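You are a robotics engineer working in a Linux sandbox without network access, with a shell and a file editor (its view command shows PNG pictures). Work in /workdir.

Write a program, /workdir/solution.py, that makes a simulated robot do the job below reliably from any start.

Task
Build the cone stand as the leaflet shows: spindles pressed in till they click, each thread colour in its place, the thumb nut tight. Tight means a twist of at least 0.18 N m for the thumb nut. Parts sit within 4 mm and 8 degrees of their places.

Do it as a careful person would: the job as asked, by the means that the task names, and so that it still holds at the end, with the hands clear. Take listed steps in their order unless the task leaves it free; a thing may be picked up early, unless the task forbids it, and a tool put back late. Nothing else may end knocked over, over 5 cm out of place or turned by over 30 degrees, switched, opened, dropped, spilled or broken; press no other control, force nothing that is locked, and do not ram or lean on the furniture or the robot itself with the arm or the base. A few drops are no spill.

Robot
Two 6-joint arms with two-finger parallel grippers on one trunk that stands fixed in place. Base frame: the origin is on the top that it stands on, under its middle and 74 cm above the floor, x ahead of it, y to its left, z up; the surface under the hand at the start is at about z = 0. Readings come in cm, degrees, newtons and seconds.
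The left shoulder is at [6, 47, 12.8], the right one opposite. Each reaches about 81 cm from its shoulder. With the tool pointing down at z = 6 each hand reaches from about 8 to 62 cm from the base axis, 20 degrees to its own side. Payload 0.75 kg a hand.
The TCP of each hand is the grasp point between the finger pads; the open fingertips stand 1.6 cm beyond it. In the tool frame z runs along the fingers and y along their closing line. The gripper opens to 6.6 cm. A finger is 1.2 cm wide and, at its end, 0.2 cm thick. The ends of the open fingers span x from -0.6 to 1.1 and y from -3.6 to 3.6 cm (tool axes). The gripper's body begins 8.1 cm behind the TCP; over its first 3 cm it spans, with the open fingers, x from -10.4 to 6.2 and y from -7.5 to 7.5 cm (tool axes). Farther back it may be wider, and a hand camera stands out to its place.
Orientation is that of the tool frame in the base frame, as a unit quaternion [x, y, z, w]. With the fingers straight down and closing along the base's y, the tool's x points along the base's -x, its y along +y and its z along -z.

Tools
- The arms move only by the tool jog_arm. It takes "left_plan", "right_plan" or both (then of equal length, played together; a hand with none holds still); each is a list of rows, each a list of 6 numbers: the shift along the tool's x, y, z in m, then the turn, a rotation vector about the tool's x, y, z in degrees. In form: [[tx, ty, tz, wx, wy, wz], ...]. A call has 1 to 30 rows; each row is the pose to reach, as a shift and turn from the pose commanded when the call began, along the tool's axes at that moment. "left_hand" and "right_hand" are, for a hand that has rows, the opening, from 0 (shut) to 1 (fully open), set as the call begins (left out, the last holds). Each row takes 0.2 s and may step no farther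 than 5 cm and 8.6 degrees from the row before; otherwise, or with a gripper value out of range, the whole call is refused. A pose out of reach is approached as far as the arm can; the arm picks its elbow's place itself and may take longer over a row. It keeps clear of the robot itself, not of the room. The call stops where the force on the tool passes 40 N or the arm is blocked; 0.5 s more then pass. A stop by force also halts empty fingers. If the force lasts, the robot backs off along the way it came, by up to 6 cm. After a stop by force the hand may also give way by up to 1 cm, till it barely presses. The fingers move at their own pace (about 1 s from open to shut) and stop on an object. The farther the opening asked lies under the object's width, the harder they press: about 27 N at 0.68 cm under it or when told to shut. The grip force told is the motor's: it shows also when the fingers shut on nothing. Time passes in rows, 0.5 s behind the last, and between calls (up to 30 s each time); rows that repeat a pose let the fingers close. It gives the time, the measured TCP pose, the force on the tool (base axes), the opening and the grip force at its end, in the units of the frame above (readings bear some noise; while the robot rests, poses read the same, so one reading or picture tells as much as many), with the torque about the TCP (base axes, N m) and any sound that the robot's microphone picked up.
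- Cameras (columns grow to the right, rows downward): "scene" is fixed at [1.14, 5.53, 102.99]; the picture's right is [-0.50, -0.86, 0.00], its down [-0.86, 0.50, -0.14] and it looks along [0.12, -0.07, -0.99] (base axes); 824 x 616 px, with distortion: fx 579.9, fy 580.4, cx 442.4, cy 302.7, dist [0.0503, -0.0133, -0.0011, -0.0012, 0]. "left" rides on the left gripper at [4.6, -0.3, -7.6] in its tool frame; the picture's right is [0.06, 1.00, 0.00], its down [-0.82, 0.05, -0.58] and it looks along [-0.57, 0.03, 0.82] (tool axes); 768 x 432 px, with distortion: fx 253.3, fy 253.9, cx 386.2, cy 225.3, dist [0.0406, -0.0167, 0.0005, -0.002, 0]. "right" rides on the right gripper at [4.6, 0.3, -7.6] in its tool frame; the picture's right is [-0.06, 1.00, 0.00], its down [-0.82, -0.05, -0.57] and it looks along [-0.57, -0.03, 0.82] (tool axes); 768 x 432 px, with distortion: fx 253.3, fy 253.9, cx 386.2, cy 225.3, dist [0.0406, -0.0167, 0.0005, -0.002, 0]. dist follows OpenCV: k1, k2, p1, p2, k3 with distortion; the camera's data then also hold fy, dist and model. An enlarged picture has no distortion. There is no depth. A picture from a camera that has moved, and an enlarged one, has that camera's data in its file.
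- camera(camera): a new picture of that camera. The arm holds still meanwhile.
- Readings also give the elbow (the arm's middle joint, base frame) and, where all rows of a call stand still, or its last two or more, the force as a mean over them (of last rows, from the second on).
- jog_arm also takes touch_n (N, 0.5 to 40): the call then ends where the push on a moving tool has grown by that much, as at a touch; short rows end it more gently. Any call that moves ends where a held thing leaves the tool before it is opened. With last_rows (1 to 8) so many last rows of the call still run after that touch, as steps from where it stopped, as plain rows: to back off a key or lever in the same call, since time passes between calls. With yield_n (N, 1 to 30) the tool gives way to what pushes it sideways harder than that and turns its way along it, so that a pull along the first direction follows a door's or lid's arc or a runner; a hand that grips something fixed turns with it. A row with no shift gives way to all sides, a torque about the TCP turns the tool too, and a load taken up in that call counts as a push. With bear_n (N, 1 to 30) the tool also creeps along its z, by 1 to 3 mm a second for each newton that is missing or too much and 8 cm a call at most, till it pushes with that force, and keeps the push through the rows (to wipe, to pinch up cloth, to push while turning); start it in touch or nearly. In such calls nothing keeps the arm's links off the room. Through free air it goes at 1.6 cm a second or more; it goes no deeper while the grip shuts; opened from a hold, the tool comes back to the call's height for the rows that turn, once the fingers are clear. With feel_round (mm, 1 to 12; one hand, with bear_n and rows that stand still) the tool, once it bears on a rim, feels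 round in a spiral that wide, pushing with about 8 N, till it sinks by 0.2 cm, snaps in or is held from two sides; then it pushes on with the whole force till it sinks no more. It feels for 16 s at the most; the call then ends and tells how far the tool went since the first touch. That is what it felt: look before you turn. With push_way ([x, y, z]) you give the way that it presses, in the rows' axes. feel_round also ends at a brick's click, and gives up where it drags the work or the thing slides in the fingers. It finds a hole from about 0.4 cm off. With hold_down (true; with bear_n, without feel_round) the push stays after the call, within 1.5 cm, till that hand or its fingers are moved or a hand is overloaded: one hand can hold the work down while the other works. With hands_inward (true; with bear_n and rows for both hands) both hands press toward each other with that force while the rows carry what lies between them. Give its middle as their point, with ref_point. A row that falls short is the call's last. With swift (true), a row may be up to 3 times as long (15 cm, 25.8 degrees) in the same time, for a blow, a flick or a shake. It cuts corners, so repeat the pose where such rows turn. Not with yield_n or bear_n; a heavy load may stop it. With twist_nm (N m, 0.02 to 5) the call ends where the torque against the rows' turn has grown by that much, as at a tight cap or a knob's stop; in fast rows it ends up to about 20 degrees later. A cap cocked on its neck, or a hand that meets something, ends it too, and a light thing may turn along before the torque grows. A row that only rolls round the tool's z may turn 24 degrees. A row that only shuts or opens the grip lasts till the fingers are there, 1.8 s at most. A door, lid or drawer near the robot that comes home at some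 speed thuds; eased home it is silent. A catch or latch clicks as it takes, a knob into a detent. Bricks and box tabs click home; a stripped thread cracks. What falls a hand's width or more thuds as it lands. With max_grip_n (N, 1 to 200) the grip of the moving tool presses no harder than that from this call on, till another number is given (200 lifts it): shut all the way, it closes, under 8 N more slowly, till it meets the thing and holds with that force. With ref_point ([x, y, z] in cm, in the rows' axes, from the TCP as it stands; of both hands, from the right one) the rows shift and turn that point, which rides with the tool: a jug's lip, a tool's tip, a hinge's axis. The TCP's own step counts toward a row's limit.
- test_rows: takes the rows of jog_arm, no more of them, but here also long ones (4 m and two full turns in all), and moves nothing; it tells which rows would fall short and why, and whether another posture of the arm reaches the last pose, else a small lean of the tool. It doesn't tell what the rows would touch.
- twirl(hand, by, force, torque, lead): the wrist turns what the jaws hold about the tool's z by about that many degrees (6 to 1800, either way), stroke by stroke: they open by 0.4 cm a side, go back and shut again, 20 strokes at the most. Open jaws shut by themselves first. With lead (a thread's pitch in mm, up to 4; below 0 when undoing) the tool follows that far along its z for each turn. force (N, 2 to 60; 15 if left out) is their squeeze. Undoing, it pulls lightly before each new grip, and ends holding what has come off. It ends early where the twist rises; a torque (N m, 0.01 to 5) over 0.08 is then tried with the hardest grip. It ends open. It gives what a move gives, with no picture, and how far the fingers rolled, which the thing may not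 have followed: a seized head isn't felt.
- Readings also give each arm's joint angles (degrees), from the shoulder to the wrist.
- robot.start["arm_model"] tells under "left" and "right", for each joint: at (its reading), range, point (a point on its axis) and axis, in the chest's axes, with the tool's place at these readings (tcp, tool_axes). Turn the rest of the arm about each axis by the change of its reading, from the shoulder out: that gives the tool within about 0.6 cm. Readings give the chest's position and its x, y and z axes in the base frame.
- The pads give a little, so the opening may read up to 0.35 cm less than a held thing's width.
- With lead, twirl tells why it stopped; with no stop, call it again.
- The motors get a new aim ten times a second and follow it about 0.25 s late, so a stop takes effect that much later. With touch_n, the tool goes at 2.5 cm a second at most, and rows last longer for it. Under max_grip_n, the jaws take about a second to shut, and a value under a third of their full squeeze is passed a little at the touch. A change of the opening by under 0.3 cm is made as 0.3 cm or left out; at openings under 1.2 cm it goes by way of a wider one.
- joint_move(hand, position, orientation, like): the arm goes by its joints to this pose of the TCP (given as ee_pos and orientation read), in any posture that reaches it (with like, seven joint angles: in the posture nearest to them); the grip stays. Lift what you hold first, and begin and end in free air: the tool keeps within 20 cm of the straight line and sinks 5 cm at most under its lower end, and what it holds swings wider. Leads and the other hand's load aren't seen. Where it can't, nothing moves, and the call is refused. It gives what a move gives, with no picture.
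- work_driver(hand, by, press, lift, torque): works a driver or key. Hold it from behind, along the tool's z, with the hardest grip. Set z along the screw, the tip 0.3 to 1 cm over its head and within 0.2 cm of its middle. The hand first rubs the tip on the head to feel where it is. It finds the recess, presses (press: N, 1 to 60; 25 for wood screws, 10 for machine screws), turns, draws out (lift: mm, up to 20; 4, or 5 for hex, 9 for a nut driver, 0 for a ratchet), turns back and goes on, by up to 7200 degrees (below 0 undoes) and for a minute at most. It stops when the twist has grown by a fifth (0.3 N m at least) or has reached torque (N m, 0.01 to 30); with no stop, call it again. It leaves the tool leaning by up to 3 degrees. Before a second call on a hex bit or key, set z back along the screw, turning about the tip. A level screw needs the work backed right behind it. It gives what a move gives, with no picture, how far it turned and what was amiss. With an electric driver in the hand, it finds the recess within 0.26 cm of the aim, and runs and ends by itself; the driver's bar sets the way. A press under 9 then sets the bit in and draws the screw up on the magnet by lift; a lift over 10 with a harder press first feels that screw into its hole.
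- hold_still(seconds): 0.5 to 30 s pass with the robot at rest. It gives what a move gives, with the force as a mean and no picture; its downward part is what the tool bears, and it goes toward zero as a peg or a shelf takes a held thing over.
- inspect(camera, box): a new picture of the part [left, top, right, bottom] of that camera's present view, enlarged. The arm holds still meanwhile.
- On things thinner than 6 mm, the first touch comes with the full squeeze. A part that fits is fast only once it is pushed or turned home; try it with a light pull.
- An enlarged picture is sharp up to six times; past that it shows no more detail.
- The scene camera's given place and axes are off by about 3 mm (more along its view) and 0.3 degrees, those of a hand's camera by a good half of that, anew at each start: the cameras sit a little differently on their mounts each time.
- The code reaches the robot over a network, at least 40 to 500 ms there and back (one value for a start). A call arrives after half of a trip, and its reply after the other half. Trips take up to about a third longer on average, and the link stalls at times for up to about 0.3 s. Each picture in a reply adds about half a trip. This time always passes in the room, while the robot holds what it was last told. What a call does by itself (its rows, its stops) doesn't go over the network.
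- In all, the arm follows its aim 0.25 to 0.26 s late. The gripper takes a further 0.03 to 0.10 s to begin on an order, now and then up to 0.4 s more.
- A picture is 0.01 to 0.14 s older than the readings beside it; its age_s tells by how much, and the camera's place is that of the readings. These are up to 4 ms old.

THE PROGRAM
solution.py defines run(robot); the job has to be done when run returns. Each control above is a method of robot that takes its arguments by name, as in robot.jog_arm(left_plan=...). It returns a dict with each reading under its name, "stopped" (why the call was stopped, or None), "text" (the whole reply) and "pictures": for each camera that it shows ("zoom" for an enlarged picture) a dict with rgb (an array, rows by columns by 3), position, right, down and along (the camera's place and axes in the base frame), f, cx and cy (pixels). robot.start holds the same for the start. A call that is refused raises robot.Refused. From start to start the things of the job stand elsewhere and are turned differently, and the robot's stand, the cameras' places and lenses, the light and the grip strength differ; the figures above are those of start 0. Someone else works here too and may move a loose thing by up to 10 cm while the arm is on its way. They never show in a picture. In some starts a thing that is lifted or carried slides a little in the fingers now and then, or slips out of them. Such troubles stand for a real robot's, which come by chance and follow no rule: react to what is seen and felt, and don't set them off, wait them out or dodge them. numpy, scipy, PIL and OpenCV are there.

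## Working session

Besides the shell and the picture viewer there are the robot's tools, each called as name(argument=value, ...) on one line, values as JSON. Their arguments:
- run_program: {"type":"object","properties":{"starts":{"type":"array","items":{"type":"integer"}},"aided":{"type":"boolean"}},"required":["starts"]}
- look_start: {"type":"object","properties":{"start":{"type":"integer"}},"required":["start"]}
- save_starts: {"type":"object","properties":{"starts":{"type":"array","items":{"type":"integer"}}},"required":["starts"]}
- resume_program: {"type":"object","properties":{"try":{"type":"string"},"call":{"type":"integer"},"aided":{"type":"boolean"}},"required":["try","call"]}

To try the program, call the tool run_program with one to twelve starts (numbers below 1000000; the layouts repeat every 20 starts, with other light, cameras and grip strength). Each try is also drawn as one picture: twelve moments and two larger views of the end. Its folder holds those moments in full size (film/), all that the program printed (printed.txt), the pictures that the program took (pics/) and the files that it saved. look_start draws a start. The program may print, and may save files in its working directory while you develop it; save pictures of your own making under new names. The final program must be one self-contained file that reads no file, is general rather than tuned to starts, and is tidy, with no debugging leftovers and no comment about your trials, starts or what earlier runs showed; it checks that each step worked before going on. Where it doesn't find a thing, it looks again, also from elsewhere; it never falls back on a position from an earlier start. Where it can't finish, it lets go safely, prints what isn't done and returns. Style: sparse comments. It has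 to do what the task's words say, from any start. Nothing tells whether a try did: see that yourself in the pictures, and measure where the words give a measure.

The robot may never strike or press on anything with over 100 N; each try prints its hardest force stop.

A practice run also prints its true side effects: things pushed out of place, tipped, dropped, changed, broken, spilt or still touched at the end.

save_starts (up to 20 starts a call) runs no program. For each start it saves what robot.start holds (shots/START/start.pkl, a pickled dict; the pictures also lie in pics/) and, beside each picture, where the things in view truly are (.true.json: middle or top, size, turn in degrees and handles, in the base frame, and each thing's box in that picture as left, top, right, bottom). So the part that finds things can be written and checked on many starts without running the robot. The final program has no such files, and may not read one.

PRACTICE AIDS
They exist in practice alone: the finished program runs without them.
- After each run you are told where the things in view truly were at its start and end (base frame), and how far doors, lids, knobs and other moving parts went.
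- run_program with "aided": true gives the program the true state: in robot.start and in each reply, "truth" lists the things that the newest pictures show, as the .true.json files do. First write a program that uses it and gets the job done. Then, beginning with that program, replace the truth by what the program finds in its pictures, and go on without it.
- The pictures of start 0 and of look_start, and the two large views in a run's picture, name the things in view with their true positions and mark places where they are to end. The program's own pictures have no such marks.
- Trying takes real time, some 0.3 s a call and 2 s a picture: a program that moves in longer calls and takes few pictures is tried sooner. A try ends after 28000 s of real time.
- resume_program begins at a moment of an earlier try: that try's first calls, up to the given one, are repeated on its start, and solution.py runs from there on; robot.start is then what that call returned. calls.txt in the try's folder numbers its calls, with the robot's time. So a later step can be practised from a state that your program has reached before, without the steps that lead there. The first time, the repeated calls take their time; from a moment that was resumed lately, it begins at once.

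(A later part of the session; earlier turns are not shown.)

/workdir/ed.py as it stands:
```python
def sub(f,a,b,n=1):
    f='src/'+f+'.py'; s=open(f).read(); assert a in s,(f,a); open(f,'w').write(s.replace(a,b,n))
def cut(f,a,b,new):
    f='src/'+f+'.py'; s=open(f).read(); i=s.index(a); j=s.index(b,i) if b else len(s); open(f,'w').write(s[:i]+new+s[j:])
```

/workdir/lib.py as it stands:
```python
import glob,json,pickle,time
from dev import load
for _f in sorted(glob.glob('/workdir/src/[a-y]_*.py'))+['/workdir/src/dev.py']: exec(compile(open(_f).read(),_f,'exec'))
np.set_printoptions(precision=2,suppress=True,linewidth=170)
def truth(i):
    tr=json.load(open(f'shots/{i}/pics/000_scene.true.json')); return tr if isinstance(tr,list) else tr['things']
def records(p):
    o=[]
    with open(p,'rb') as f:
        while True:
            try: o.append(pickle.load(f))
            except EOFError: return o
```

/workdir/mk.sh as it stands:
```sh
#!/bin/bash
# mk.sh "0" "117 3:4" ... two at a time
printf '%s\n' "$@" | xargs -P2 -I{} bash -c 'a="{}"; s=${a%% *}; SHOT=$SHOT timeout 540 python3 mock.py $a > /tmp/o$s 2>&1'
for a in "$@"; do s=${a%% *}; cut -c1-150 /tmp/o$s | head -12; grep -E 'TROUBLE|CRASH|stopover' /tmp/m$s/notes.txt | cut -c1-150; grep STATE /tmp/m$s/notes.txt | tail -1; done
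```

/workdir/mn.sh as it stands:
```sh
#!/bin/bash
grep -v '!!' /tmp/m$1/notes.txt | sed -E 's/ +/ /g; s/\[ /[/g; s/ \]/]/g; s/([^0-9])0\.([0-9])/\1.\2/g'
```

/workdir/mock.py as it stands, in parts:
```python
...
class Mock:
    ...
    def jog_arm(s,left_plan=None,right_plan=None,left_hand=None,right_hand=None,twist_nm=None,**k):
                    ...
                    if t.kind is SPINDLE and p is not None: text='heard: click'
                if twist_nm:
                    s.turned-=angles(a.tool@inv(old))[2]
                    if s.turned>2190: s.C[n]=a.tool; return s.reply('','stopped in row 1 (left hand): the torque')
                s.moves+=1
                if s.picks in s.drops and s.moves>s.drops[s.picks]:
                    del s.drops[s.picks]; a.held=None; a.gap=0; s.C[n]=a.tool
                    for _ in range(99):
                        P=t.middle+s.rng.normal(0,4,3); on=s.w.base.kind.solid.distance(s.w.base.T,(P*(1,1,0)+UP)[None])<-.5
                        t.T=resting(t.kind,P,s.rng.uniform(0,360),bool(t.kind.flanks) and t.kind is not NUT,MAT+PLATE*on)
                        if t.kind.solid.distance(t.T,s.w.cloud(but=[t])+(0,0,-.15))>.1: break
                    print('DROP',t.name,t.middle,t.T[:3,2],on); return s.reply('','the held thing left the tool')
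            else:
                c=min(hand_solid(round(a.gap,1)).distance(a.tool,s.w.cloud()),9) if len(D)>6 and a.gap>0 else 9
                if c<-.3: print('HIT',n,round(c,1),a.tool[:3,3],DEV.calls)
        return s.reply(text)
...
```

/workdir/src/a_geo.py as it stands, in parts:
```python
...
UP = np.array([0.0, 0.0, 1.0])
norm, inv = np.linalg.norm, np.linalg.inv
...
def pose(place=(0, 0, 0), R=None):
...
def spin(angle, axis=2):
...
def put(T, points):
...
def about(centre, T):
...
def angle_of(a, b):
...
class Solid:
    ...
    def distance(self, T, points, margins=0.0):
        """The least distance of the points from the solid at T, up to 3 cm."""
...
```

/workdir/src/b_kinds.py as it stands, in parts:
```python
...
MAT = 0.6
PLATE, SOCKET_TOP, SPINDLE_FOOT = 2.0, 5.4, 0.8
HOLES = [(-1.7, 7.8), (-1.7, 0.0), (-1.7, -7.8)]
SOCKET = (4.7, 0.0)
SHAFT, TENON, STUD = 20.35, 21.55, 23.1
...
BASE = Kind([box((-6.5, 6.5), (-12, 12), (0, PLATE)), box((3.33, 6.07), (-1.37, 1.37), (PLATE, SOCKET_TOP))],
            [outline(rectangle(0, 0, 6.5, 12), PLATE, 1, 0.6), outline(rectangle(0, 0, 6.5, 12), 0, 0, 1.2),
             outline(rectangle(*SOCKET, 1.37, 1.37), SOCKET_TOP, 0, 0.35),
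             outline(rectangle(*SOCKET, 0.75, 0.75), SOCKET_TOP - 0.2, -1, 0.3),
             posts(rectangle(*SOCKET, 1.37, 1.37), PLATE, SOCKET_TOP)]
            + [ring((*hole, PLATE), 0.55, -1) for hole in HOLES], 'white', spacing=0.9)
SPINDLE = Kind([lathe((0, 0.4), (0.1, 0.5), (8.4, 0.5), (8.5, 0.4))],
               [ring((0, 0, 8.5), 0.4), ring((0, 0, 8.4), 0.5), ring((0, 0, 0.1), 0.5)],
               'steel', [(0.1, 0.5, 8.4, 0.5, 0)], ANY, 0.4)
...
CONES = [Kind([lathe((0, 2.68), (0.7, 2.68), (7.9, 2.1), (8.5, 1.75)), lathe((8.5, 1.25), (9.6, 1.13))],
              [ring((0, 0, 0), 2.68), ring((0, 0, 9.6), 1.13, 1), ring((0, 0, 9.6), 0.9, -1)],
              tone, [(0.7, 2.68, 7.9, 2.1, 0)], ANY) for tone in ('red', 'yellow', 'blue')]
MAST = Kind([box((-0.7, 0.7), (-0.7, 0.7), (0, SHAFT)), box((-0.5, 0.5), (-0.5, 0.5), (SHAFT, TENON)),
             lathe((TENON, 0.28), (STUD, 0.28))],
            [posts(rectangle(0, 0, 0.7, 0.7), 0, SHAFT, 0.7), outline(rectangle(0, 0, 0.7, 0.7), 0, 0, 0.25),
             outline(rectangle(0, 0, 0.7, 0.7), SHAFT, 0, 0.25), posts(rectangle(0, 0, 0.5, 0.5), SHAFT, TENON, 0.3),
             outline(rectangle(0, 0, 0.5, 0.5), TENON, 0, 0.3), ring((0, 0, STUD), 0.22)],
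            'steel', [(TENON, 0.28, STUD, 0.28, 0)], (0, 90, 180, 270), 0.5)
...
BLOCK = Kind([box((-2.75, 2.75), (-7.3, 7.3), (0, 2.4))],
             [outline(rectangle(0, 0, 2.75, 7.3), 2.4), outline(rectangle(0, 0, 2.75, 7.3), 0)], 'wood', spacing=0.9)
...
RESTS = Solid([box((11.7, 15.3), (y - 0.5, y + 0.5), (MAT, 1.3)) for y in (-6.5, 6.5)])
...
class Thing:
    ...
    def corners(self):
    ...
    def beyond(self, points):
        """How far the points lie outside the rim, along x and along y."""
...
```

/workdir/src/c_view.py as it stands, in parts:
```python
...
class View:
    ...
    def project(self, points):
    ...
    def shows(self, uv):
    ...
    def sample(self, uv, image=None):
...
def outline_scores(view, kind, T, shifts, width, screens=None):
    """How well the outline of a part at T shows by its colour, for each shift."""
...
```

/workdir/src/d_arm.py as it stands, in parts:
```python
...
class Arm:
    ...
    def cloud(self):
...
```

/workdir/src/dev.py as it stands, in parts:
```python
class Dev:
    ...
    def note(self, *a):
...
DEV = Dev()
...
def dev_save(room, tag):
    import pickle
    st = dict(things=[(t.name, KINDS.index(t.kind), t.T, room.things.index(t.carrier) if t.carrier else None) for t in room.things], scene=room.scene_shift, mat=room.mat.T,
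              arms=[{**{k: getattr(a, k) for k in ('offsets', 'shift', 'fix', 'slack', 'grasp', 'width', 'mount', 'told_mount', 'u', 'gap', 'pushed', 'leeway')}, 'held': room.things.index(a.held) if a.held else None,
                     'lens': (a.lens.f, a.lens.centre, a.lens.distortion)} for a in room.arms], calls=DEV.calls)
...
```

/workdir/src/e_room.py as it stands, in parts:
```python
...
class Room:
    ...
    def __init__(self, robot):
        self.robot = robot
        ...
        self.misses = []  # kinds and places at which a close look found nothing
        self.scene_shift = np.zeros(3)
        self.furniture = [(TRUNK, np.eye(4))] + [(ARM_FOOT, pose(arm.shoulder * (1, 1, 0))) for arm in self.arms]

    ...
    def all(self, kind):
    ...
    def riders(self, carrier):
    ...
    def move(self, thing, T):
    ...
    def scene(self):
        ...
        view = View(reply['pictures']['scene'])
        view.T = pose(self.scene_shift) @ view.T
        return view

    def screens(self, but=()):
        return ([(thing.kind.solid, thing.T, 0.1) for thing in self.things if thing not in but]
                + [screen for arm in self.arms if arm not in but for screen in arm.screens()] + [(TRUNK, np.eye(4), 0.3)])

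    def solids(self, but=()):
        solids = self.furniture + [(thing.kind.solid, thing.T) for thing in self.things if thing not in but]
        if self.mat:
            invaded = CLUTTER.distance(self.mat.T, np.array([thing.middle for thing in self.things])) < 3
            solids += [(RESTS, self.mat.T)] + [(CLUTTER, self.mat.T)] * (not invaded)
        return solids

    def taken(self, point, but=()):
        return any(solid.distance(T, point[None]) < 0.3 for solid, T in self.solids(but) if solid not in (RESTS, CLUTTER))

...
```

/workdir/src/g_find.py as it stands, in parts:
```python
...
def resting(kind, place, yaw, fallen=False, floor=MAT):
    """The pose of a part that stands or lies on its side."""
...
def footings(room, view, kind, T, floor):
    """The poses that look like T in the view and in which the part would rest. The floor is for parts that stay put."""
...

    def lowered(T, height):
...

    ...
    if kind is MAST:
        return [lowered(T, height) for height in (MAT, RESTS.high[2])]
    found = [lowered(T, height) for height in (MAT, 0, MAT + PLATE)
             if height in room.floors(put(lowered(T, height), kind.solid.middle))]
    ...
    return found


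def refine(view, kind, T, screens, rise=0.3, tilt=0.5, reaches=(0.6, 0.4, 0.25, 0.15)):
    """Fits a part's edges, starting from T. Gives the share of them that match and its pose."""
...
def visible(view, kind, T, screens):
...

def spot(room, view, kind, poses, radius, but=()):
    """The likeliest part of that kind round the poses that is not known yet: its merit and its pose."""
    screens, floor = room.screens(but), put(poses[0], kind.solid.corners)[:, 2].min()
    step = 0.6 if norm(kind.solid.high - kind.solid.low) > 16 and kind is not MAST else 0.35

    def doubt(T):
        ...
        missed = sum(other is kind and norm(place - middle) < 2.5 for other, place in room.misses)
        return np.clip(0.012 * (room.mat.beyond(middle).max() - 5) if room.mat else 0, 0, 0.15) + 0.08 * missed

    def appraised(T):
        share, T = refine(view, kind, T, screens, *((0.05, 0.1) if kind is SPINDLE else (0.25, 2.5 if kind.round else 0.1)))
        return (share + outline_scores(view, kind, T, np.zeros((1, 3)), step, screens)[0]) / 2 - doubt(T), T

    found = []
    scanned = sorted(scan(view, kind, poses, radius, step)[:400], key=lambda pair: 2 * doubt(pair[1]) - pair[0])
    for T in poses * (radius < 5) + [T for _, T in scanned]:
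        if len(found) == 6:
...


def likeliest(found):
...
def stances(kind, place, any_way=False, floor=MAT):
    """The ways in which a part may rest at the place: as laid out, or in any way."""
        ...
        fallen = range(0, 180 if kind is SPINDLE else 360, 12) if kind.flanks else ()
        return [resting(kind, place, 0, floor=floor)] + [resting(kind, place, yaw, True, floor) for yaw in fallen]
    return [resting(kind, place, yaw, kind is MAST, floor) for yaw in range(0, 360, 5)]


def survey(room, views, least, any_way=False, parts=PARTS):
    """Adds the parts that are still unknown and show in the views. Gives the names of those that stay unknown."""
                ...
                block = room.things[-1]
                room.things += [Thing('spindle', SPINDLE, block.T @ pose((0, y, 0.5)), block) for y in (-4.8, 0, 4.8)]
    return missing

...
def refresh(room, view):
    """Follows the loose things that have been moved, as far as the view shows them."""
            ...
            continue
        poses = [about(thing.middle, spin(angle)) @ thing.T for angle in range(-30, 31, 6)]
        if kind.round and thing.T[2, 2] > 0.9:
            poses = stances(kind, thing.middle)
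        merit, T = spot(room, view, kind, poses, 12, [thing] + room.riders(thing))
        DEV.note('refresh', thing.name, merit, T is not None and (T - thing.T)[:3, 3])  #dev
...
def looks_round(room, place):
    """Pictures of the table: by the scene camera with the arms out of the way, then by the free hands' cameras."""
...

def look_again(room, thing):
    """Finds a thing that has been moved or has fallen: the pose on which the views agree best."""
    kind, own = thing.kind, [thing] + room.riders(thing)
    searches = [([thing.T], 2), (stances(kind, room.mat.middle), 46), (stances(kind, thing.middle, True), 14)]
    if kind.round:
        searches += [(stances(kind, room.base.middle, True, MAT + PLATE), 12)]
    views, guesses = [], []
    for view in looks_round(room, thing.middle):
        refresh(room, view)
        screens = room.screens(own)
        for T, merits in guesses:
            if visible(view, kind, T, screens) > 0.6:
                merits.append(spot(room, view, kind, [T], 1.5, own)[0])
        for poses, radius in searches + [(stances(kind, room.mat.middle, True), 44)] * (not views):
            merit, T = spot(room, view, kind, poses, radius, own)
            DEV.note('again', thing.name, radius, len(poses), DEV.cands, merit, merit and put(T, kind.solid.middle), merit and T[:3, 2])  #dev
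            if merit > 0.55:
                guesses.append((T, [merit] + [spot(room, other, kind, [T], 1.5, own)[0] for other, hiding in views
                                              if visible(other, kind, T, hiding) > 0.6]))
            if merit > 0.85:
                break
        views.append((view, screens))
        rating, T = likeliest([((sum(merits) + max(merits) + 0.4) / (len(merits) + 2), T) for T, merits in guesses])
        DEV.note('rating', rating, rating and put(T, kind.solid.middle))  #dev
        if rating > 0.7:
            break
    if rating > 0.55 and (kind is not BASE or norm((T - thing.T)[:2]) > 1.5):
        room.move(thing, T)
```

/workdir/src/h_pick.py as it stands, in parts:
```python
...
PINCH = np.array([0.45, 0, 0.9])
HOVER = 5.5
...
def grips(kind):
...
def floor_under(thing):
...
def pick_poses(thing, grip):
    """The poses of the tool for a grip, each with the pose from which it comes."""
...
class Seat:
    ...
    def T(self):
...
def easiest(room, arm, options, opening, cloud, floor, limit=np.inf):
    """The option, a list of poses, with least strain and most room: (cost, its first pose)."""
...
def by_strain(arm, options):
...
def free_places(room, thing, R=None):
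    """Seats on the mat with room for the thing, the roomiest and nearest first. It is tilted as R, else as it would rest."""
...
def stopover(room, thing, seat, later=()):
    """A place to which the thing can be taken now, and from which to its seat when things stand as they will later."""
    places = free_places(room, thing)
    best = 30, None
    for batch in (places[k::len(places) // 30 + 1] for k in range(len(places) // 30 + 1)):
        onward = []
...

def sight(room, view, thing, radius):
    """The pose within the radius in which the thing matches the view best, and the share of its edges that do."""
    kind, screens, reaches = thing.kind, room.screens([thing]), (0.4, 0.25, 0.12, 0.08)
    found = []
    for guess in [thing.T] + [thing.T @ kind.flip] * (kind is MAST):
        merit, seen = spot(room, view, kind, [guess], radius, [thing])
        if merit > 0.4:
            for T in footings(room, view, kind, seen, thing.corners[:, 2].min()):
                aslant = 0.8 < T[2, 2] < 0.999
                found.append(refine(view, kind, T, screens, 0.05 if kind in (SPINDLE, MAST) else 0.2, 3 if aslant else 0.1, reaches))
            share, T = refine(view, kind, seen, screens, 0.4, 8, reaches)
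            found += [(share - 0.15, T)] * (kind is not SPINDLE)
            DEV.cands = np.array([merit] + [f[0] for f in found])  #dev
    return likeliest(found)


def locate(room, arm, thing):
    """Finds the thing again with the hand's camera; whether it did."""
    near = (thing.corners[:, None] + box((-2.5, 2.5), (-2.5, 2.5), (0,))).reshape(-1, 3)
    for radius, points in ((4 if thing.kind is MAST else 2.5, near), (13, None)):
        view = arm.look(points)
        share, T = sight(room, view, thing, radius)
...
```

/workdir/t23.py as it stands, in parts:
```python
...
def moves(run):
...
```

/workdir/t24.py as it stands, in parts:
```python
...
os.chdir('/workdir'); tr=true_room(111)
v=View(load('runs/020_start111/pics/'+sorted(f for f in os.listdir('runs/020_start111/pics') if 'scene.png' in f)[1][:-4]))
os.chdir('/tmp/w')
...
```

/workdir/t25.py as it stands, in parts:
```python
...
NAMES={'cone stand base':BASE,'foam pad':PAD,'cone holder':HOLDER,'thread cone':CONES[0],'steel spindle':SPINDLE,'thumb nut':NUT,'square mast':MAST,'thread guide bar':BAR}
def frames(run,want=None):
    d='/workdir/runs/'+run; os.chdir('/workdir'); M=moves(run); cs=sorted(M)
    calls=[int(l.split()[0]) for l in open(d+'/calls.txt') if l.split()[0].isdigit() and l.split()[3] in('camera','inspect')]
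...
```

```bash
cd /workdir && cat > t28.py <<'E'
# sight() on the recorded hover pictures
from t25 import *
rng=np.random.default_rng(0)
for run in sys.argv[1:]:
    run='020_start'+run; os.chdir('/workdir'); M=moves(run); cs=sorted(M); o=[]
    # hover pictures: the last move set the opening and the hand is low
    def want(c,f):
        m=M[max(k for k in cs if k<c)]; return 'zoom' in f and any(k.endswith('_hand') for k in m[5]) and c-max(k for k in cs if k<c)==1
    for c,f,room,arm,v,tr in frames(run,want):
        P=put(arm.tool,PINCH+(0,0,HOVER)); tr=[t for t in tr if t['name'] in NAMES]; B=[t for t in tr if 'base' in t['name']]
        if P[2]>10 or not tr: continue
        t=min(tr,key=lambda t:norm((P-t['centre'])[:2])+9*('base' in t['name']))
        if norm((P-t['centre'])[:2])>4: continue
        K=NAMES[t['name']]; cand=[x for x in room.things if x.kind is K or K is CONES[0] and x.kind in CONES]; th=min(cand,key=lambda x:norm(x.middle-t['centre']))
        if K.round and t['tilt']>30: continue
        if K.round and K is not SPINDLE: th.T=resting(th.kind,P+rng.normal(0,.5,3),0)
        for flip in (0,1) if K is MAST else (0,):
            T0=th.T
            if flip: th.T=th.T@K.flip
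            t0=time.time(); s,T=sight(room,v,th,4 if K is MAST else 2.5); dt=time.time()-t0; th.T=T0
            if T is None: o.append('%d %s NONE'%(c,th.name)); continue
            d=put(T,K.solid.middle)-t['centre']; ti=angle_of(T[:3,2],UP)
            if K is MAST: o.append('%d mast %.2f %s %s %s'%(c,s,d.round(1),T[:2,2].round(2),DEV.cands))
            elif s<.7 or abs(ti-t['tilt']%180)>2.5 or abs(d[2])>.35 or norm(d[:2])>1.3: o.append('%d %s %.2f %s %.0f/%d %.1fs'%(c,th.name,s,d.round(1),ti,t['tilt'],dt))
            else: o.append('.')
    print(run,' '.join(x if x=='.' else '\n  '+x for x in o),flush=True)
E
(python3 t28.py 100 101 103 104 107 110 > /tmp/a1 2>&1 &  python3 t28.py 111 112 114 117 118 119 > /tmp/a2 2>&1; wait); cat /tmp/a1 /tmp/a2 | cut -c1-150
```

```text
020_start100 . . . . . . . . . . . . . . .
020_start101 . . . . . . . 
  259 cone holder 0.60 [0.1 0.3 0.1] 0/0 0.1s . .
020_start103 
  46 spindle 0.59 [0.3 0.4 0.4] 0/0 0.2s 
  80 yellow cone NONE 
  110 spindle 0.84 [0.6 0.2 0.4] 0/0 0.2s . . . . . . . .
020_start104 . 
  40 cone holder 0.67 [-0.8 -0.2  0.5] 6/0 0.1s 
  59 cone holder 0.68 [-0.5  0.5 -0.1] 0/0 0.1s . . . . . 
  231 cone holder 0.60 [-0.6  0.3  0.1] 0/0 0.1s 
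  261 cone holder 0.67 [-0.6  0.1  0. ] 14/13 0.2s 
  263 cone holder 0.59 [-0.4  0.4  0.1] 2/0 0.1s . . 
  354 yellow cone 0.61 [-0.6  0.5  0.6] 1/0 0.1s . 
  413 blue cone 0.68 [-0.4  0.5  0.4] 0/0 0.1s 
  453 mast 0.69 [-0.3 -2.4  0. ] [-0.14  0.99] [0.73 0.39 0.4  0.21 0.49 0.69 0.59] 
  453 mast 0.69 [-0.3 -2.4  0. ] [-0.14  0.99] [0.47 0.49 0.69 0.59 0.39 0.4  0.21] .
020_start107 . . . . . . . . 
  259 cone holder 0.69 [-0.1 -0.2  0. ] 0/0 0.1s . . . . 
  471 blue cone 0.97 [ 0.2 -0.4  0.8] 11/11 0.1s
020_start110 . . . . . 
  250 cone holder 0.69 [0.4 0.  0. ] 0/0 0.1s . .
Traceback (most recent call last):
  File "/workdir/t28.py", line 9, in <module>
    for c,f,room,arm,v,tr in frames(run,want):
                             ~~~~~~^^^^^^^^^^
  File "/workdir/t25.py", line 12, in frames
    if c<S[0][0] or want and not want(c,f): continue
         ~^^^
IndexError: list index out of range
```

```bash
cd /workdir && python3 - <<'E'
from ed import *
sub('g_find',"for T in poses * (radius < 5) + [T","for T in poses[:1] * (radius < 5) + [T")
sub('g_find',"""        poses = [about(thing.middle, spin(angle)) @ thing.T for angle in range(-30, 31, 6)]
        if kind.round and thing.T[2, 2] > 0.9:
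            poses = stances(kind, thing.middle)
        merit, T = spot(room, view, kind, poses, 12,""","""        merit, T = spot(room, view, kind, swivelled(kind, thing.T, 30), 12,""")
sub('g_find',"def survey(room,",'''def swivelled(kind, T, most):
    """T, and the poses in which the part would rest there if it had been pushed round by up to that much."""
    middle = put(T, kind.solid.middle)
    if kind.round and T[2, 2] > 0.9:
        return [T] + stances(kind, middle) * bool(T[2, 2] < 0.999)
    return [about(middle, spin(angle)) @ T for angle in sorted(range(-most, most + 1, 5), key=abs)]


def survey(room,''')
sub('h_pick',"merit, seen = spot(room, view, kind, [guess], radius, [thing])","merit, seen = spot(room, view, kind, swivelled(kind, guess, 15), radius, [thing])")
E
sed -i "s/return 'zoom' in f and any/return ('zoom' in f or m[0] in f) and any/; s/        if P\[2\]>10 or not tr/        if P[2]>10 or not tr or arm.name!=M[max(k for k in cs if k<c)][0]/" t28.py
(python3 t28.py 100 104 117 > /tmp/a1 2>&1 &  python3 t28.py 112 114 118 119 > /tmp/a2 2>&1; wait); cat /tmp/a1 /tmp/a2 | cut -c1-150
```

```text
020_start100 . . . . . . . . . . . . . . 
  470 mast 0.96 [-0.3 -0.2 -0.7] [-0.02 -1.  ] [0.83 0.96 0.95 0.8  0.89 0.92 0.77] 
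  470 mast 0.96 [-0.3 -0.2 -0.7] [-0.02 -1.  ] [0.86 0.89 0.92 0.77 0.96 0.95 0.8 ] 
  564 guide bar NONE .
020_start104 . 
  40 cone holder 0.63 [-0.8 -0.1  0.4] 5/0 0.1s . . . . . 
  231 cone holder 0.60 [-0.6  0.3  0.1] 0/0 0.1s 
  261 cone holder 0.67 [-0.6  0.1  0. ] 14/13 0.1s 
  263 cone holder 0.58 [-0.4  0.2  0.3] 0/0 0.1s . 
  333 guide bar 0.70 [-0.8  0.4 -0. ] 0/0 0.2s 
  354 yellow cone 0.61 [-0.6  0.5  0.6] 1/0 0.1s . 
  413 blue cone 0.68 [-0.4  0.5  0.4] 0/0 0.1s 
  441 mast 1.00 [-0.6  3.2 -0. ] [0.02 1.  ] [0.82 0.65 0.96 0.82 0.89 1.   0.85] 
  441 mast 1.00 [-0.6  3.2 -0. ] [0.02 1.  ] [0.88 0.89 1.   0.85 0.65 0.96 0.82] 
  453 mast 0.71 [-1.2  3.9  0. ] [-0.14  0.99] [0.77 0.51 0.69 0.51 0.54 0.71 0.57] 
  453 mast 0.71 [-1.2  3.9  0. ] [-0.14  0.99] [0.73 0.54 0.71 0.57 0.51 0.69 0.51] 
  456 mast 0.99 [-0.6  0.5 -0. ] [ 0.14 -0.99] [0.85 0.9  0.99 0.84 0.92 0.98 0.81] 
  456 mast 0.99 [-0.6  0.5 -0. ] [ 0.14 -0.99] [0.9  0.92 0.98 0.81 0.9  0.99 0.84] 
  460 mast 0.98 [-1.   3.1 -0.7] [-0.14  0.99] [0.83 0.79 0.96 0.82 0.98 0.95 0.85] 
  460 mast 0.98 [-1.   3.1 -0.7] [-0.14  0.99] [0.87 0.98 0.95 0.85 0.79 0.96 0.82] 
  465 mast 0.93 [-0.6  0.5 -0. ] [ 0.14 -0.99] [0.78 0.74 0.93 0.74 0.88 0.84 0.69] 
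  465 mast 0.93 [-0.6  0.5 -0. ] [ 0.14 -0.99] [0.85 0.88 0.84 0.69 0.74 0.93 0.74] . .
020_start117 . . . . . 
  296 cone holder 0.60 [ 0.3  0.  -0. ] 0/0 0.1s 
  399 mast 0.90 [0.3 0.3 0. ] [-0. -1.] [0.74 0.81 0.9  0.75 0.72 0.75 0.66] 
  399 mast 0.90 [0.3 0.3 0. ] [-0. -1.] [0.79 0.72 0.75 0.66 0.81 0.9  0.75] . 
  440 yellow cone 0.81 [ 0.2 -0.1  0.4] 0/0 0.1s 
  471 red cone 0.76 [0.2 0.  0.4] 1/0 0.1s 
  502 blue cone 0.71 [0.4 0.  0.4] 2/0 0.2s .
020_start112 . 
  73 red cone NONE . . . . . 
  409 cone holder 0.52 [0.1 0.  0. ] 0/0 0.1s 
  441 cone holder 0.59 [-0.1  0.1  0.1] 0/0 0.1s .
Traceback (most recent call last):
  File "/workdir/t28.py", line 9, in <module>
    for c,f,room,arm,v,tr in frames(run,want):
                             ~~~~~~^^^^^^^^^^
  File "/workdir/t25.py", line 12, in frames
    if c<S[0][0] or want and not want(c,f): continue
         ~^^^
IndexError: list index out of range
```

```bash
cd /workdir && python3 - <<'E'
from ed import *
sub('g_find',"""        return [lowered(T, height) for height in (MAT, RESTS.high[2])]
""","""        on_rests = RESTS.distance(room.mat.T, put(lowered(T, 0.9), kind.solid.cloud)) < 0.1
        return [lowered(T, RESTS.high[2] if on_rests else MAT)]
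""")
cut('h_pick','def sight(','def locate(','''def sight(room, view, thing, radius):
    """The pose within the radius in which the thing matches the view best: the share of its edges that do, and the pose."""
    kind, screens, reaches = thing.kind, room.screens([thing]), (0.4, 0.25, 0.12, 0.08)
    found = []
    for guess in [thing.T] + [thing.T @ kind.flip] * (kind is MAST):
        merit, seen = spot(room, view, kind, swivelled(kind, guess, 15), radius, [thing])
        if merit > 0.4:
            for T in footings(room, view, kind, seen, thing.corners[:, 2].min()):
                aslant = 0.8 < T[2, 2] < 0.999
                found.append(refine(view, kind, T, screens, 0.05 if kind in (SPINDLE, MAST) else 0.2, 3 if aslant else 0.1, reaches))
            share, T = refine(view, kind, seen, screens, 0.4, 8, reaches)
            found += [(share - 0.15, T)] * (kind is not SPINDLE)
            DEV.cands = np.array([merit] + [x for f in found for x in (f[0], visible(view, kind, f[1], screens))])  #dev

    def evidence(share, T):
        return (share - 0.55) * visible(view, kind, T, screens) + 0.03 * (T[:3, 2] @ thing.T[:3, 2] > 0)

    return max(found, key=lambda pair: evidence(*pair), default=(0, None))


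''')
E
sed -i "s/if K is MAST: o.append/if K is MAST: refine(v,K,T,room.screens([th]),.01,.01,(.08,)); DEV.draw('m%s_%d_%d'%(run[-3:],c,flip)); o.append/" t28.py
(python3 t28.py 104 > /tmp/a1 2>&1 &  python3 t28.py 100 117 119 > /tmp/a2 2>&1; wait); cat /tmp/a1 /tmp/a2 | grep mast | cut -c1-150; python3 mont.py /tmp/w/m.jpg 2 768 /tmp/w/m104_{441,453,460}_0_0.jpg /tmp/w/m100_470_0_0.jpg
```

```text
  441 mast 0.96 [-0.7  0.4 -0. ] [-0.01 -1.  ] [0.82 0.96 0.71 0.82 0.71 1.   0.53 0.85 0.53] 
  441 mast 0.96 [-0.7  0.4 -0. ] [-0.01 -1.  ] [0.88 1.   0.53 0.85 0.53 0.96 0.71 0.82 0.71] 
  453 mast 0.71 [-1.2  3.9  0. ] [-0.14  0.99] [0.77 0.69 0.85 0.51 0.85 0.71 1.   0.57 1.  ] 
  453 mast 0.71 [-1.2  3.9  0. ] [-0.14  0.99] [0.73 0.71 1.   0.57 1.   0.69 0.85 0.51 0.85] 
  456 mast 0.99 [-0.6  0.5 -0. ] [ 0.14 -0.99] [0.85 0.99 0.77 0.84 0.77 0.98 0.53 0.81 0.55] 
  456 mast 0.99 [-0.6  0.5 -0. ] [ 0.14 -0.99] [0.9  0.98 0.53 0.81 0.55 0.99 0.77 0.84 0.77] 
  460 mast 0.96 [-0.6  0.5 -0. ] [ 0.14 -0.99] [0.83 0.96 0.65 0.82 0.67 0.95 0.47 0.85 0.47] 
  460 mast 0.96 [-0.6  0.5 -0. ] [ 0.14 -0.99] [0.87 0.95 0.47 0.85 0.47 0.96 0.65 0.82 0.67] 
  465 mast 0.93 [-0.6  0.5 -0. ] [ 0.14 -0.99] [0.78 0.93 0.71 0.74 0.71 0.84 0.55 0.69 0.55] 
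  465 mast 0.93 [-0.6  0.5 -0. ] [ 0.14 -0.99] [0.85 0.84 0.55 0.69 0.55 0.93 0.71 0.74 0.71] . .
  470 mast 0.93 [-0.3  0.  -0. ] [-0.02 -1.  ] [0.82 0.93 0.71 0.8  0.71 0.94 0.53 0.79 0.55] 
  470 mast 0.93 [-0.3  0.  -0. ] [-0.02 -1.  ] [0.87 0.94 0.53 0.79 0.55 0.93 0.71 0.8  0.71] 
  399 mast 0.90 [0.3 0.3 0. ] [-0. -1.] [0.74 0.9  0.64 0.77 0.64 0.75 0.58 0.66 0.58] 
  399 mast 0.90 [0.3 0.3 0. ] [-0. -1.] [0.79 0.75 0.58 0.66 0.58 0.9  0.64 0.77 0.64] . 
  472 mast 0.95 [-0.5 -0.  -0. ] [-0.01 -1.  ] [0.83 0.95 0.71 0.81 0.71 0.82 0.59 0.7  0.59] 
  472 mast 0.95 [-0.5 -0.  -0. ] [-0.01 -1.  ] [0.87 0.82 0.59 0.7  0.59 0.95 0.71 0.81 0.71] . .
```

View /tmp/w/m.jpg

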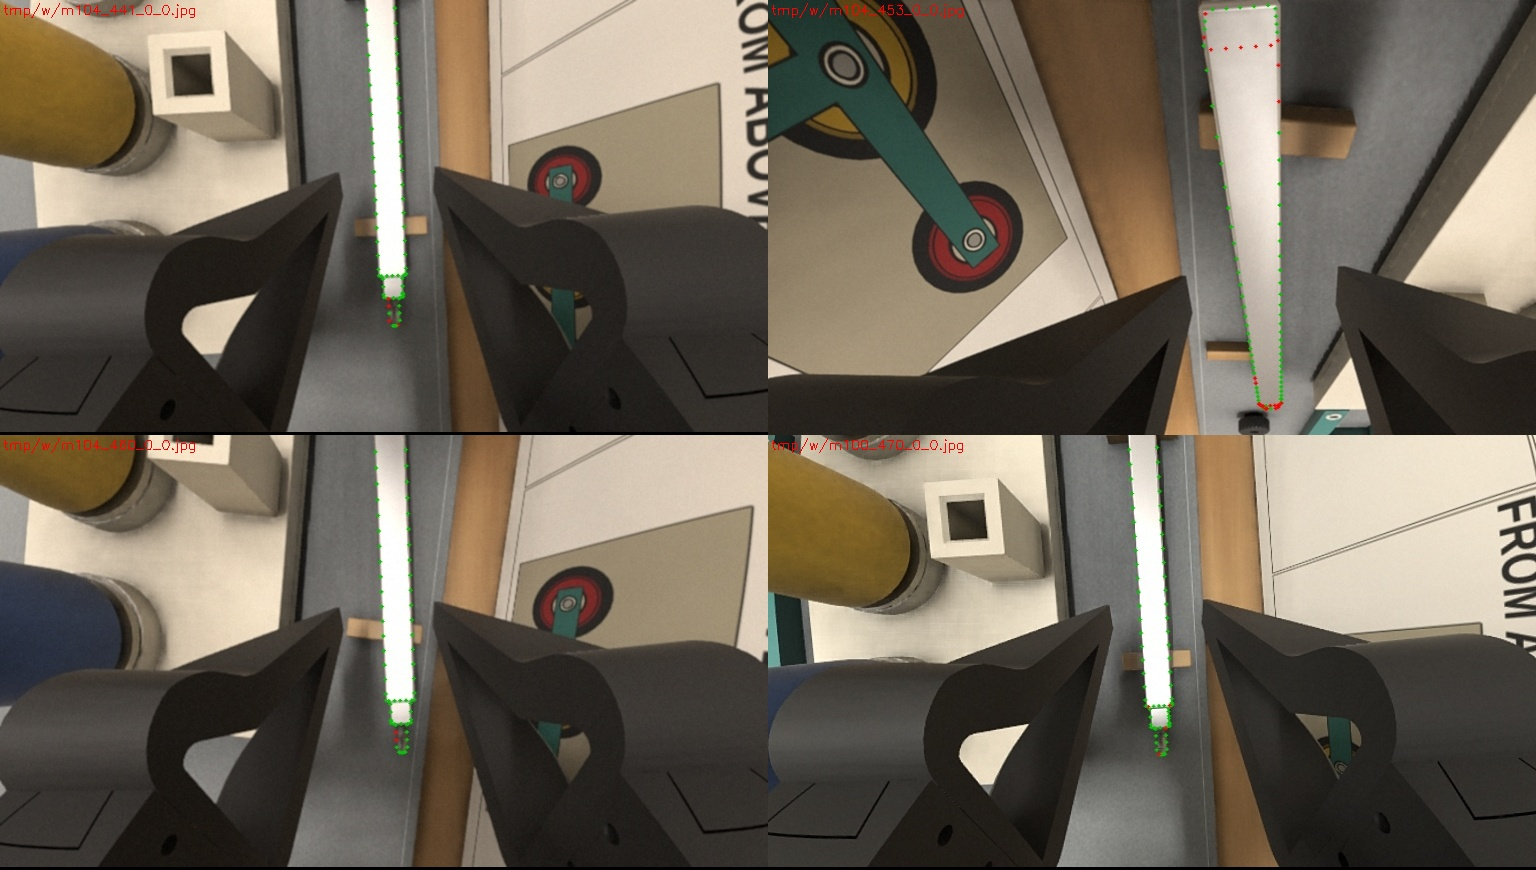

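```bash
cd /workdir && ./mk.sh 117 "101 1:6 5:8" 2>&1 | tail -30
```

```text
The cone stand is built.
117 calls 657 sim 1197 cpu 104
stopover mast [ -9.  -24.    1.3] 179.98
stopover guide bar [ 6.  27.   1.2] -150.02
STATE step14 call 556 time 886.2
TROUBLE Lost('the spindle is not where it was') call 32
stopover spindle None None
TROUBLE Lost('the spindle is not where it was') call 112
STATE step1 call 107 time 197.6
```

```bash
cd /workdir && cat /tmp/o101 | head; ./mn.sh 101 | grep -vE 'gauge|trim|watch|sunk|lined|is in|  at|SEATED|press|CLICK|^cal|found' | cut -c1-170 | head -60
```

```text
offsets left [.02 .1 -.09 -.13 .15 -.04] [.11 .04 .04]
offsets right [-.03 -.03 .12 .03 -.03 -.18] [.1 .12 -.01]
STATE ready call 25 time 51.8
plan spindle right 1. 3.2 tilt 20. at [0. 0. 4.] [73.31 40.66 61.96 11.89 60.65 -35.89]
locate spindle [.81 .96 .68] moved [.15 -.11 -.05] z 1.28 tilt .01
 at [.03 -.03 -.03] F [0 0 0]
grip spindle .95 1. [.05 -.02 .02] 0
TROUBLE Lost('the spindle is not where it was') call 32
refresh spindle .57 [7.34 -1.66 -0.]
again spindle 2 1 [.38 .37 .37 .37 .31 .06] .38 [15.62 14.88 4.85] [-0. 0. 1.]
again spindle 46 1 [.76 .57 .53 .36 .36 .32] .76 [11.12 -23.18 4.85] [-0. -0. 1.]
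again spindle 14 16 [.57 .52 .47 .41 .32 .31] .57 [27.12 8.85 4.85] [-0. 0. 1.]
again spindle 12 16 [.69 .61 .55 .46 .19 .15] .69 [27.7 -23.59 6.85] [-0. 0. 1.]
again spindle 44 16 [.76 .71 .44 .4 .36 .35] .76 [11.12 -23.18 4.85] [-0. -0. 1.]
rating .64 [11.12 -23.18 4.85]
refresh spindle .57 [13.75 -16.04 0.]
again spindle 2 1 [.33 .3 .28 .24 .21] .33 [25.35 11.19 4.85] [-0. -0. 1.]
again spindle 46 1 [.64 .57 .54 .53 .47 .33] .65 [29.32 -32.86 4.87] [0. 0. 1.]
again spindle 14 16 [.58 .4 .38 .35 .34 .31] .58 [33.51 -5.54 4.85] [0. -0. 1.]
again spindle 12 16 [.67 .57 .5 .49 .42 .15] .67 [30.32 -19.46 3.1] [1. .01 0.]
rating .64 [11.12 -23.18 4.85]
refresh spindle .47 [8.71 10.8 -0.]
again spindle 2 1 [.4 .09] .4 [18.86 13.14 4.85] [0. -0. 1.]
again spindle 46 1 [.42 .41 .38 .37 .35 .28] .42 [38.38 8.81 4.85] [0. 0. 1.]
again spindle 14 16 [.48 .43 .41 .3 .29 .2] .48 [28.48 21.3 4.85] [-0. -0. 1.]
again spindle 12 16 [.78 .78 .71 .56 .52 .32] .78 [44.78 -2.14 1.1] [0. -1. 0.]
rating .64 [11.12 -23.18 4.85]
refresh spindle .49 [-6.61 -5.77 -0.]
again spindle 2 1 [.4 .34 .2] .4 [16.02 15.55 4.85] [-0. -0. 1.]
again spindle 46 1 [.71 .63 .55 .54 .47 .45] .73 [26.58 -23.08 4.84] [0. 0. 1.]
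again spindle 14 16 [.49 .38 .37 .35 .34 .31] .49 [13.17 4.73 4.85] [0. 0. 1.]
again spindle 12 16 [.7 .69 .57 .55 .5 .35] .72 [26.14 -20.88 6.86] [0. 0. 1.]
rating .63 [11.12 -23.18 4.85]
again spindle 2 1 [] 0 0 0
again spindle 46 1 [.44 .41 .4 .37 .32 .29] .44 [29.16 11.92 4.85] [0. -0. 1.]
again spindle 14 16 [.44 .39 .35 .32 .29 .24] .44 [29.16 11.92 4.85] [0. 0. 1.]
again spindle 12 16 [.81 .79 .71 .54 .54 .46] .84 [44.8 -3.8 1.11] [.01 -1. 0.]
rating .68 [44.8 -3.8 1.11]
refresh spindle .55 [8.14 2.03 -0.]
again spindle 2 1 [.47 .35 .18] .49 [22.99 16.3 4.85] [0. 0. 1.]
again spindle 46 1 [.47 .47 .43 .39 .36 .35] .49 [35.16 5.75 4.85] [0. -0. 1.]
again spindle 14 16 [.5 .45 .42 .41 .37 .3] .5 [29.48 14.46 1.1] [.57 -.82 0.]
again spindle 12 16 [.58 .5 .42 .2 .18 .18] .58 [33.11 4.15 3.1] [1. -0. 0.]
rating .68 [44.8 -3.8 1.11]
again spindle 2 1 [] 0 0 0
again spindle 46 1 [.48 .45 .41 .35 .35 .35] .48 [37.7 -6.51 4.85] [0. -0. 1.]
again spindle 14 16 [.47 .34 .31 .27 .25 .21] .47 [13.3 -4.42 1.1] [-.01 -1. -0.]
again spindle 12 16 [.68 .66 .63 .49 .42 .17] .73 [44.9 1.34 1.1] [-.01 -1. 0.]
rating .68 [44.8 -3.8 1.11]
again spindle 2 1 [] 0 0 0
again spindle 46 1 [.44 .41 .41 .39 .33 .29] .44 [36.33 -.43 4.85] [-0. -0. 1.]
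again spindle 14 16 [.62 .6 .46 .4 .37 .34] .65 [12.88 -4.29 1.1] [.07 -1. -0.]
again spindle 12 16 [.61 .56 .49 .48 .46 .25] .62 [32.93 3.28 3.08] [1. 0. 0.]
rating .68 [44.8 -3.8 1.11]
again spindle 2 1 [] 0 0 0
again spindle 46 1 [.49 .45 .43 .42 .37 .27] .56 [38.16 7.36 4.86] [-0. 0. 1.]
again spindle 14 16 [.57 .51 .51 .46 .44 .42] .6 [37.44 5.77 4.84] [-0. 0. 1.]
again spindle 12 16 [.76 .73 .69 .5 .49 .34] .76 [44.79 -.09 1.1] [0. -1. -0.]
rating .69 [44.79 -.09 1.1]
refresh spindle .63 [-7.1 -14.89 -0.]
```

```bash
cd /workdir && cat > /tmp/e4.py <<'E'
import sys; sys.path.insert(0,'/workdir')
from ed import *
sub('e_room',"""        self.scene_shift = np.zeros(3)
""","""        self.scene_shift, self.first_scene, self.changes = np.zeros(3), None, None
""")
sub('e_room',"""        view.T = pose(self.scene_shift) @ view.T
        return view
""","""        view.T = pose(self.scene_shift) @ view.T
        covered = np.zeros(view.image.shape, np.float32)
        for solid, T, _ in self.arms[0].screens() + self.arms[1].screens():
            cv2.fillConvexPoly(covered, cv2.convexHull(view.project(put(T, solid.corners)).astype(np.int32)), (1, 1, 1))
        shades = np.where(covered, np.nan, np.log(view.image + 10))
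        self.first_scene = shades if self.first_scene is None else np.where(np.isnan(self.first_scene), shades, self.first_scene)
        change = shades - self.first_scene
        self.changes = view, np.nan_to_num(np.minimum(abs(change - np.nanmedian(change, (0, 1))).max(2) / 0.15, 1), nan=0.6)
        return view

    def novelty(self, points):
        \"\"\"How much the scene camera's picture of the points has changed since the start, from 0 to 1.\"\"\"
        view, changes = self.changes
        uv = view.project(points)
        return np.where(view.shows(uv), view.sample(uv[None], changes)[0], 0.6).mean()
""")
sub('g_find','''def spot(room, view, kind, poses, radius, but=()):
    """The likeliest part of that kind round the poses that is not known yet: its merit and its pose."""
''','''def spot(room, view, kind, poses, radius, but=(), moved=False):
    """The likeliest part of that kind round the poses that is not known yet: its merit and its pose."""
''')
sub('g_find',"""        return np.clip(0.012 * (room.mat.beyond(middle).max() - 5) if room.mat else 0, 0, 0.15) + 0.08 * missed
""","""        far = np.clip(0.012 * (room.mat.beyond(middle).max() - 5) if room.mat else 0, 0, 0.15)
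        return far + 0.08 * missed + (0.3 * max(0.7 - room.novelty(put(T, kind.solid.cloud[::5])), 0) if moved else 0)
""")
sub('g_find',"""        return (share + outline_scores(view, kind, T, np.zeros((1, 3)), step, screens)[0]) / 2 - doubt(T), T
""","""        crowded = (moved or radius > 5) and any(other.kind.solid.distance(other.T, put(T, kind.solid.cloud)) < -0.5
                                                for other in room.things if other not in but)
        return (share + outline_scores(view, kind, T, np.zeros((1, 3)), step, screens)[0]) / 2 - doubt(T) - 0.15 * crowded, T
""")
sub('g_find',"        return [resting(kind, place, 0, floor=floor)] + [","        return [resting(kind, place, 0, floor=floor)] * (kind is not SPINDLE) + [")
sub('g_find',"12, [thing] + room.riders(thing))","12, [thing] + room.riders(thing), True)")
sub('g_find',"room.things += [Thing('spindle', SPINDLE, block.T @ pose((0, y, 0.5)), block) for y in (-4.8, 0, 4.8)]","room.things += [Thing('spindle', SPINDLE, block.T @ pose(hole), block) for hole in BLOCK_HOLES]")
sub('b_kinds',"SOCKET = (4.7, 0.0)","BLOCK_HOLES = [(0, y, 0.5) for y in (-4.8, 0, 4.8)]\nSOCKET = (4.7, 0.0)")
cut('g_find','def look_again(',None,'''def look_again(room, thing):
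    """Finds a thing that has been moved or has fallen: the pose on which the views agree best."""
    kind, own, base = thing.kind, [thing] + room.riders(thing), room.base
    if kind is SPINDLE:
        stays = [room.all(BLOCK)[0].T @ pose(hole) for hole in BLOCK_HOLES] + [base.T @ pose((*hole, SPINDLE_FOOT + 0.4)) for hole in HOLES]
        stays += [thing.T] * bool(thing.T[2, 2] < 0.8)
    else:
        stays = [thing.T]
    searches = [([T], 1.5, False) for T in stays] + [(stances(kind, thing.middle, True), 14, True)]
    if kind is not SPINDLE:
        searches += [(stances(kind, room.mat.middle), 46, True)]
    if kind.round:
        searches += [(stances(kind, base.middle, True, MAT + PLATE), 12, True)]
    views, guesses = [], []
    for view in looks_round(room, thing.middle):
        refresh(room, view)
        screens = room.screens(own)
        for T, moved, merits in guesses:
            if visible(view, kind, T, screens) > 0.6:
                merits.append(spot(room, view, kind, [T], 1.5, own, moved)[0])
        for poses, radius, moved in searches + [(stances(kind, room.mat.middle, True), 44, True)] * (not views):
            merit, T = spot(room, view, kind, poses, radius, own, moved)
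            if merit: DEV.note('again', thing.name, radius, len(poses), DEV.cands, merit, put(T, kind.solid.middle), T[:3, 2], room.novelty(put(T, kind.solid.cloud[::5])))  #dev
            if merit > 0.55:
                guesses.append((T, moved, [merit] + [spot(room, other, kind, [T], 1.5, own, moved)[0] for other, hiding in views
                                                     if visible(other, kind, T, hiding) > 0.6]))
            if merit > 0.85:
                break
        views.append((view, screens))
        rating, T = likeliest([((sum(merits) + max(merits) + 0.4) / (len(merits) + 2), T) for T, _, merits in guesses])
        DEV.note('rating', rating, rating and put(T, kind.solid.middle))  #dev
        if rating > 0.7:
            break
    if rating > 0.52 and (kind is not BASE or norm((T - thing.T)[:2]) > 1.5):
        room.move(thing, T)


''')
sub('h_pick',"""    places = free_places(room, thing)
    best = 30, None
""","""    cloud = room.cloud(but=[thing])
    if all(easiest(room, arm, by_strain(arm, pick_poses(thing, grip)), min(grip.openings), cloud, floor_under(thing), 20)[1] is None
           for grip, arm in product(grips(thing.kind), room.arms)):
        return None
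    places = free_places(room, thing)
    best = 30, None
""")
sub('dev',"scene=room.scene_shift,","scene=room.scene_shift, first=room.first_scene if tag == 'ready' else None,")
E
python3 /tmp/e4.py; sed -i 's/python3 mock.py/python3 -u mock.py/' mk.sh; ./mk.sh "101 1:6 5:8" "103 7:5 10:6 4:12" 2>&1 | tail -30
```

```text
DROP steel spindle [30.42 -1.56  1.1 ] [ 0.76 -0.66  0.  ] False
CRASH AssertionError()
101 calls 219 sim 402 cpu 226
TROUBLE Lost('the spindle is not where it was') call 32
TROUBLE Lost('the spindle is not where it was') call 110
stopover spindle None None
TROUBLE Lost('the spindle is not where it was') call 136
stopover spindle None None
TROUBLE Lost('the spindle is not where it was') call 161
stopover spindle None None
TROUBLE Lost('the spindle is not where it was') call 193
stopover spindle None None
TROUBLE Lost('the spindle is not where it was') call 219
CRASH Traceback (most recent call last):
STATE step1 call 106 time 194.8
DROP foam pad [32.18 14.39  1.1 ] [0. 0. 1.] False
DROP foam pad [37.31 38.77  1.1 ] [0. 0. 1.] False
DROP cone holder [ 45.19 -18.33   2.15] [ 0.9   0.41 -0.16] False
The cone stand is built.
103 calls 693 sim 1281 cpu 158
TROUBLE Lost('the foam pad is not where it was') call 126
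TROUBLE Lost('the foam pad is not where it was') call 202
TROUBLE Lost('the cone holder is not where it was') call 280
stopover cone holder [ -9.   -21.     2.15] -0.22
stopover guide bar [ -9.  -27.    1.2] -90.22
STATE step14 call 591 time 963.4
```

```bash
cd /workdir && sed -i 's/(P\*(1,1,0)+UP)\[None\])<-.5/(P*(1,1,0)+1.6*UP)[None])<-.5/' mock.py && ./mk.sh "101 1:6 5:8" "104 2:3 13:6 11:4" 2>&1 | tail -30
```

```text
DROP steel spindle [26.77  4.06  3.1 ] [-0.82 -0.57  0.  ] True
DROP foam pad [39.13 24.26  1.1 ] [0. 0. 1.] False
The cone stand is built.
101 calls 711 sim 1355 cpu 79
TROUBLE Lost('the spindle is not where it was') call 32
TROUBLE Trouble('the spindle is not in its hole') call 114
TROUBLE Trouble('the spindle is not in its hole') call 135
TROUBLE Trouble('the spindle is not in its hole') call 156
TROUBLE Lost('the foam pad is not where it was') call 196
STATE step14 call 609 time 1036.8
DROP steel spindle [19.49 27.41  1.1 ] [ 0.97 -0.24  0.  ] False
CRASH AssertionError()
104 calls 288 sim 493 cpu 95
TROUBLE Lost('the spindle is not where it was') call 57
TROUBLE Unfit('the spindle cannot be fitted as it is held') call 118
TROUBLE Trouble('the spindle is not in its hole') call 159
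TROUBLE Lost('the spindle is not where it was') call 199
TROUBLE Trouble('the spindle is not in its hole') call 230
TROUBLE Trouble('the spindle is not in its hole') call 288
CRASH Traceback (most recent call last):
STATE step1 call 106 time 194.2
```

```bash
cd /workdir && ./mn.sh 104 | awk '/step1 /{f=1} f' | grep -vE 'gauge|trim|watch|  at|^cal|found|again|rating|refresh' | cut -c1-170 | head -50; echo; ./mn.sh 101 | awk '/step1 /{f=1} f' | grep -vE 'gauge|trim|watch|  at|^cal|found|again|rating|refresh' | cut -c1-170 | head -20
```

```text
STATE step1 call 106 time 194.2
plan spindle left 5.05 3.2 tilt 64. at [0. 0. 4.] [-46.19 5.08 131.75 -15.21 65.91 -24.28]
locate spindle [.6 .52 .32] moved [.12 0. -0.] z 1.1 tilt 90.
 at [-0. -0. -0.] F [0 0 0]
grip spindle .95 1. [-0. -0. -0.] 0
 in hand .95 [-1.86 -.01 -.94] [-.09 -.17 .19]
lined spindle [.97 .96] [-1.97 -.08 -1.04] [-.22 -.48 .16] release 0.
TROUBLE Unfit('the spindle cannot be fitted as it is held') call 118
 sunk .6 [-.01 .6] Fz 0
 sunk .16 [-.01 .16] Fz 0
plan spindle left 4.63 3.2 tilt 57. at [0. 0. 4.] [-11.06 13.61 122.48 -46.52 47.35 -67.57]
locate spindle [.96 .63 1.] moved [.03 -.12 0.] z 1.1 tilt 89.98
 at [0. -0. -0.] F [0 0 0]
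grip spindle .95 1. [-0. -0. -0.] 0
lined spindle [.9 .84] [.08 -.04 -.04] [-.1 -.86 -.06] release 0.
 sunk -.44 [-0. 0.] Fz 0
 is in .87 -.42 [-.03 -.03] .31
 press 6. -.86 [-.23 .1] Fz 0
 press 10.67 -1.67 [-.41 .22] Fz 0
 press 15.33 -1.98 [-.6 .33] Fz 0
CLICK False
 in hand .85 [0. 0. 0.] [-.01 -.04 .02]
 is in .75 -1.92 [-.6 .31] 2.18
TROUBLE Trouble('the spindle is not in its hole') call 159
lined spindle [.89 .91] [.09 -.04 0.] [-.09 -.23 -.04] release 0.
 sunk -.67 [-0. 0.] Fz 0
 is in .87 -.63 [-.01 -0.] .51
 press 6. -1.09 [-.23 .12] Fz 0
 press 10.67 -1.91 [-.41 .24] Fz 0
CLICK False
 is in .81 -1.89 [-.44 .23] 1.99
 press 6. -1.98 [-.25 .16] Fz 0
CLICK False
 is in .78 -1.98 [-.28 .2] .96
 press 6. -1.98 [-.25 .15] Fz 0
CLICK False
 is in .8 -1.99 [-.28 .17] 1.17
SEATED? spindle .32 [-0. 0. -0.] [-.76 -.99 0.]
SEATED? spindle .34 [-.01 .01 -.01] [-.5 -1.65 0.]
TROUBLE Lost('the spindle is not where it was') call 199
plan spindle left .01 3.2 tilt 0. at [0. 0. 4.] [-53.94 25.5 85.26 .07 69.13 6.98]
locate spindle [.91 .58 .68] moved [.13 .48 -.03] z 1.77 tilt .02
 at [0. 0. 0.] F [0 0 0]
grip spindle .95 1. [0. 0. -0.] 0
 in hand .84 [-.54 .06 1.59] [.61 .86 -.14]
lined spindle [.98 .89] [-.35 .01 1.18] [.39 .85 -.16] release 0.
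 sunk -.45 [-0. -0.] Fz 0
 in hand .78 [-.2 .03 .4] [.27 3.62 -.09]
 is in .89 -.55 [-0. .01] 2.
 press 6. -1.21 [-.27 .3] Fz 0

STATE step1 call 89 time 160.6
plan spindle left 6.2 3.2 tilt 57. at [0. 0. 5.5] [-47.91 25.87 99.56 -44.56 53.61 -51.24]
locate spindle [.87 .84 1.] moved [0. .01 .05] z 3.16 tilt 90.03
 at [.01 -.01 .01] F [0 0 0]
grip spindle .95 1. [0. -.01 -.01] 0
lined spindle [.88 .93] [.02 .04 .08] [-.13 .41 .01] release 0.
 sunk -.45 [-0. -0.] Fz 0
 is in .81 -.44 [.01 -.03] .36
 press 6. -1.1 [-.23 .22] Fz 0
 press 10.67 -2. [-.41 .39] Fz 0
CLICK False
 is in .79 -1.99 [-.49 .48] 2.11
TROUBLE Trouble('the spindle is not in its hole') call 114
lined spindle [.88 .94] [.06 .05 .07] [-.07 .31 .01] release 0.
 sunk -.44 [-0. -0.] Fz 0
 is in .87 -.42 [.02 -.03] .26
 press 6. -1.03 [-.24 .19] Fz 0
 press 10.67 -1.99 [-.42 .36] Fz 0
CLICK False
 is in .83 -1.95 [-.49 .46] 1.97
```

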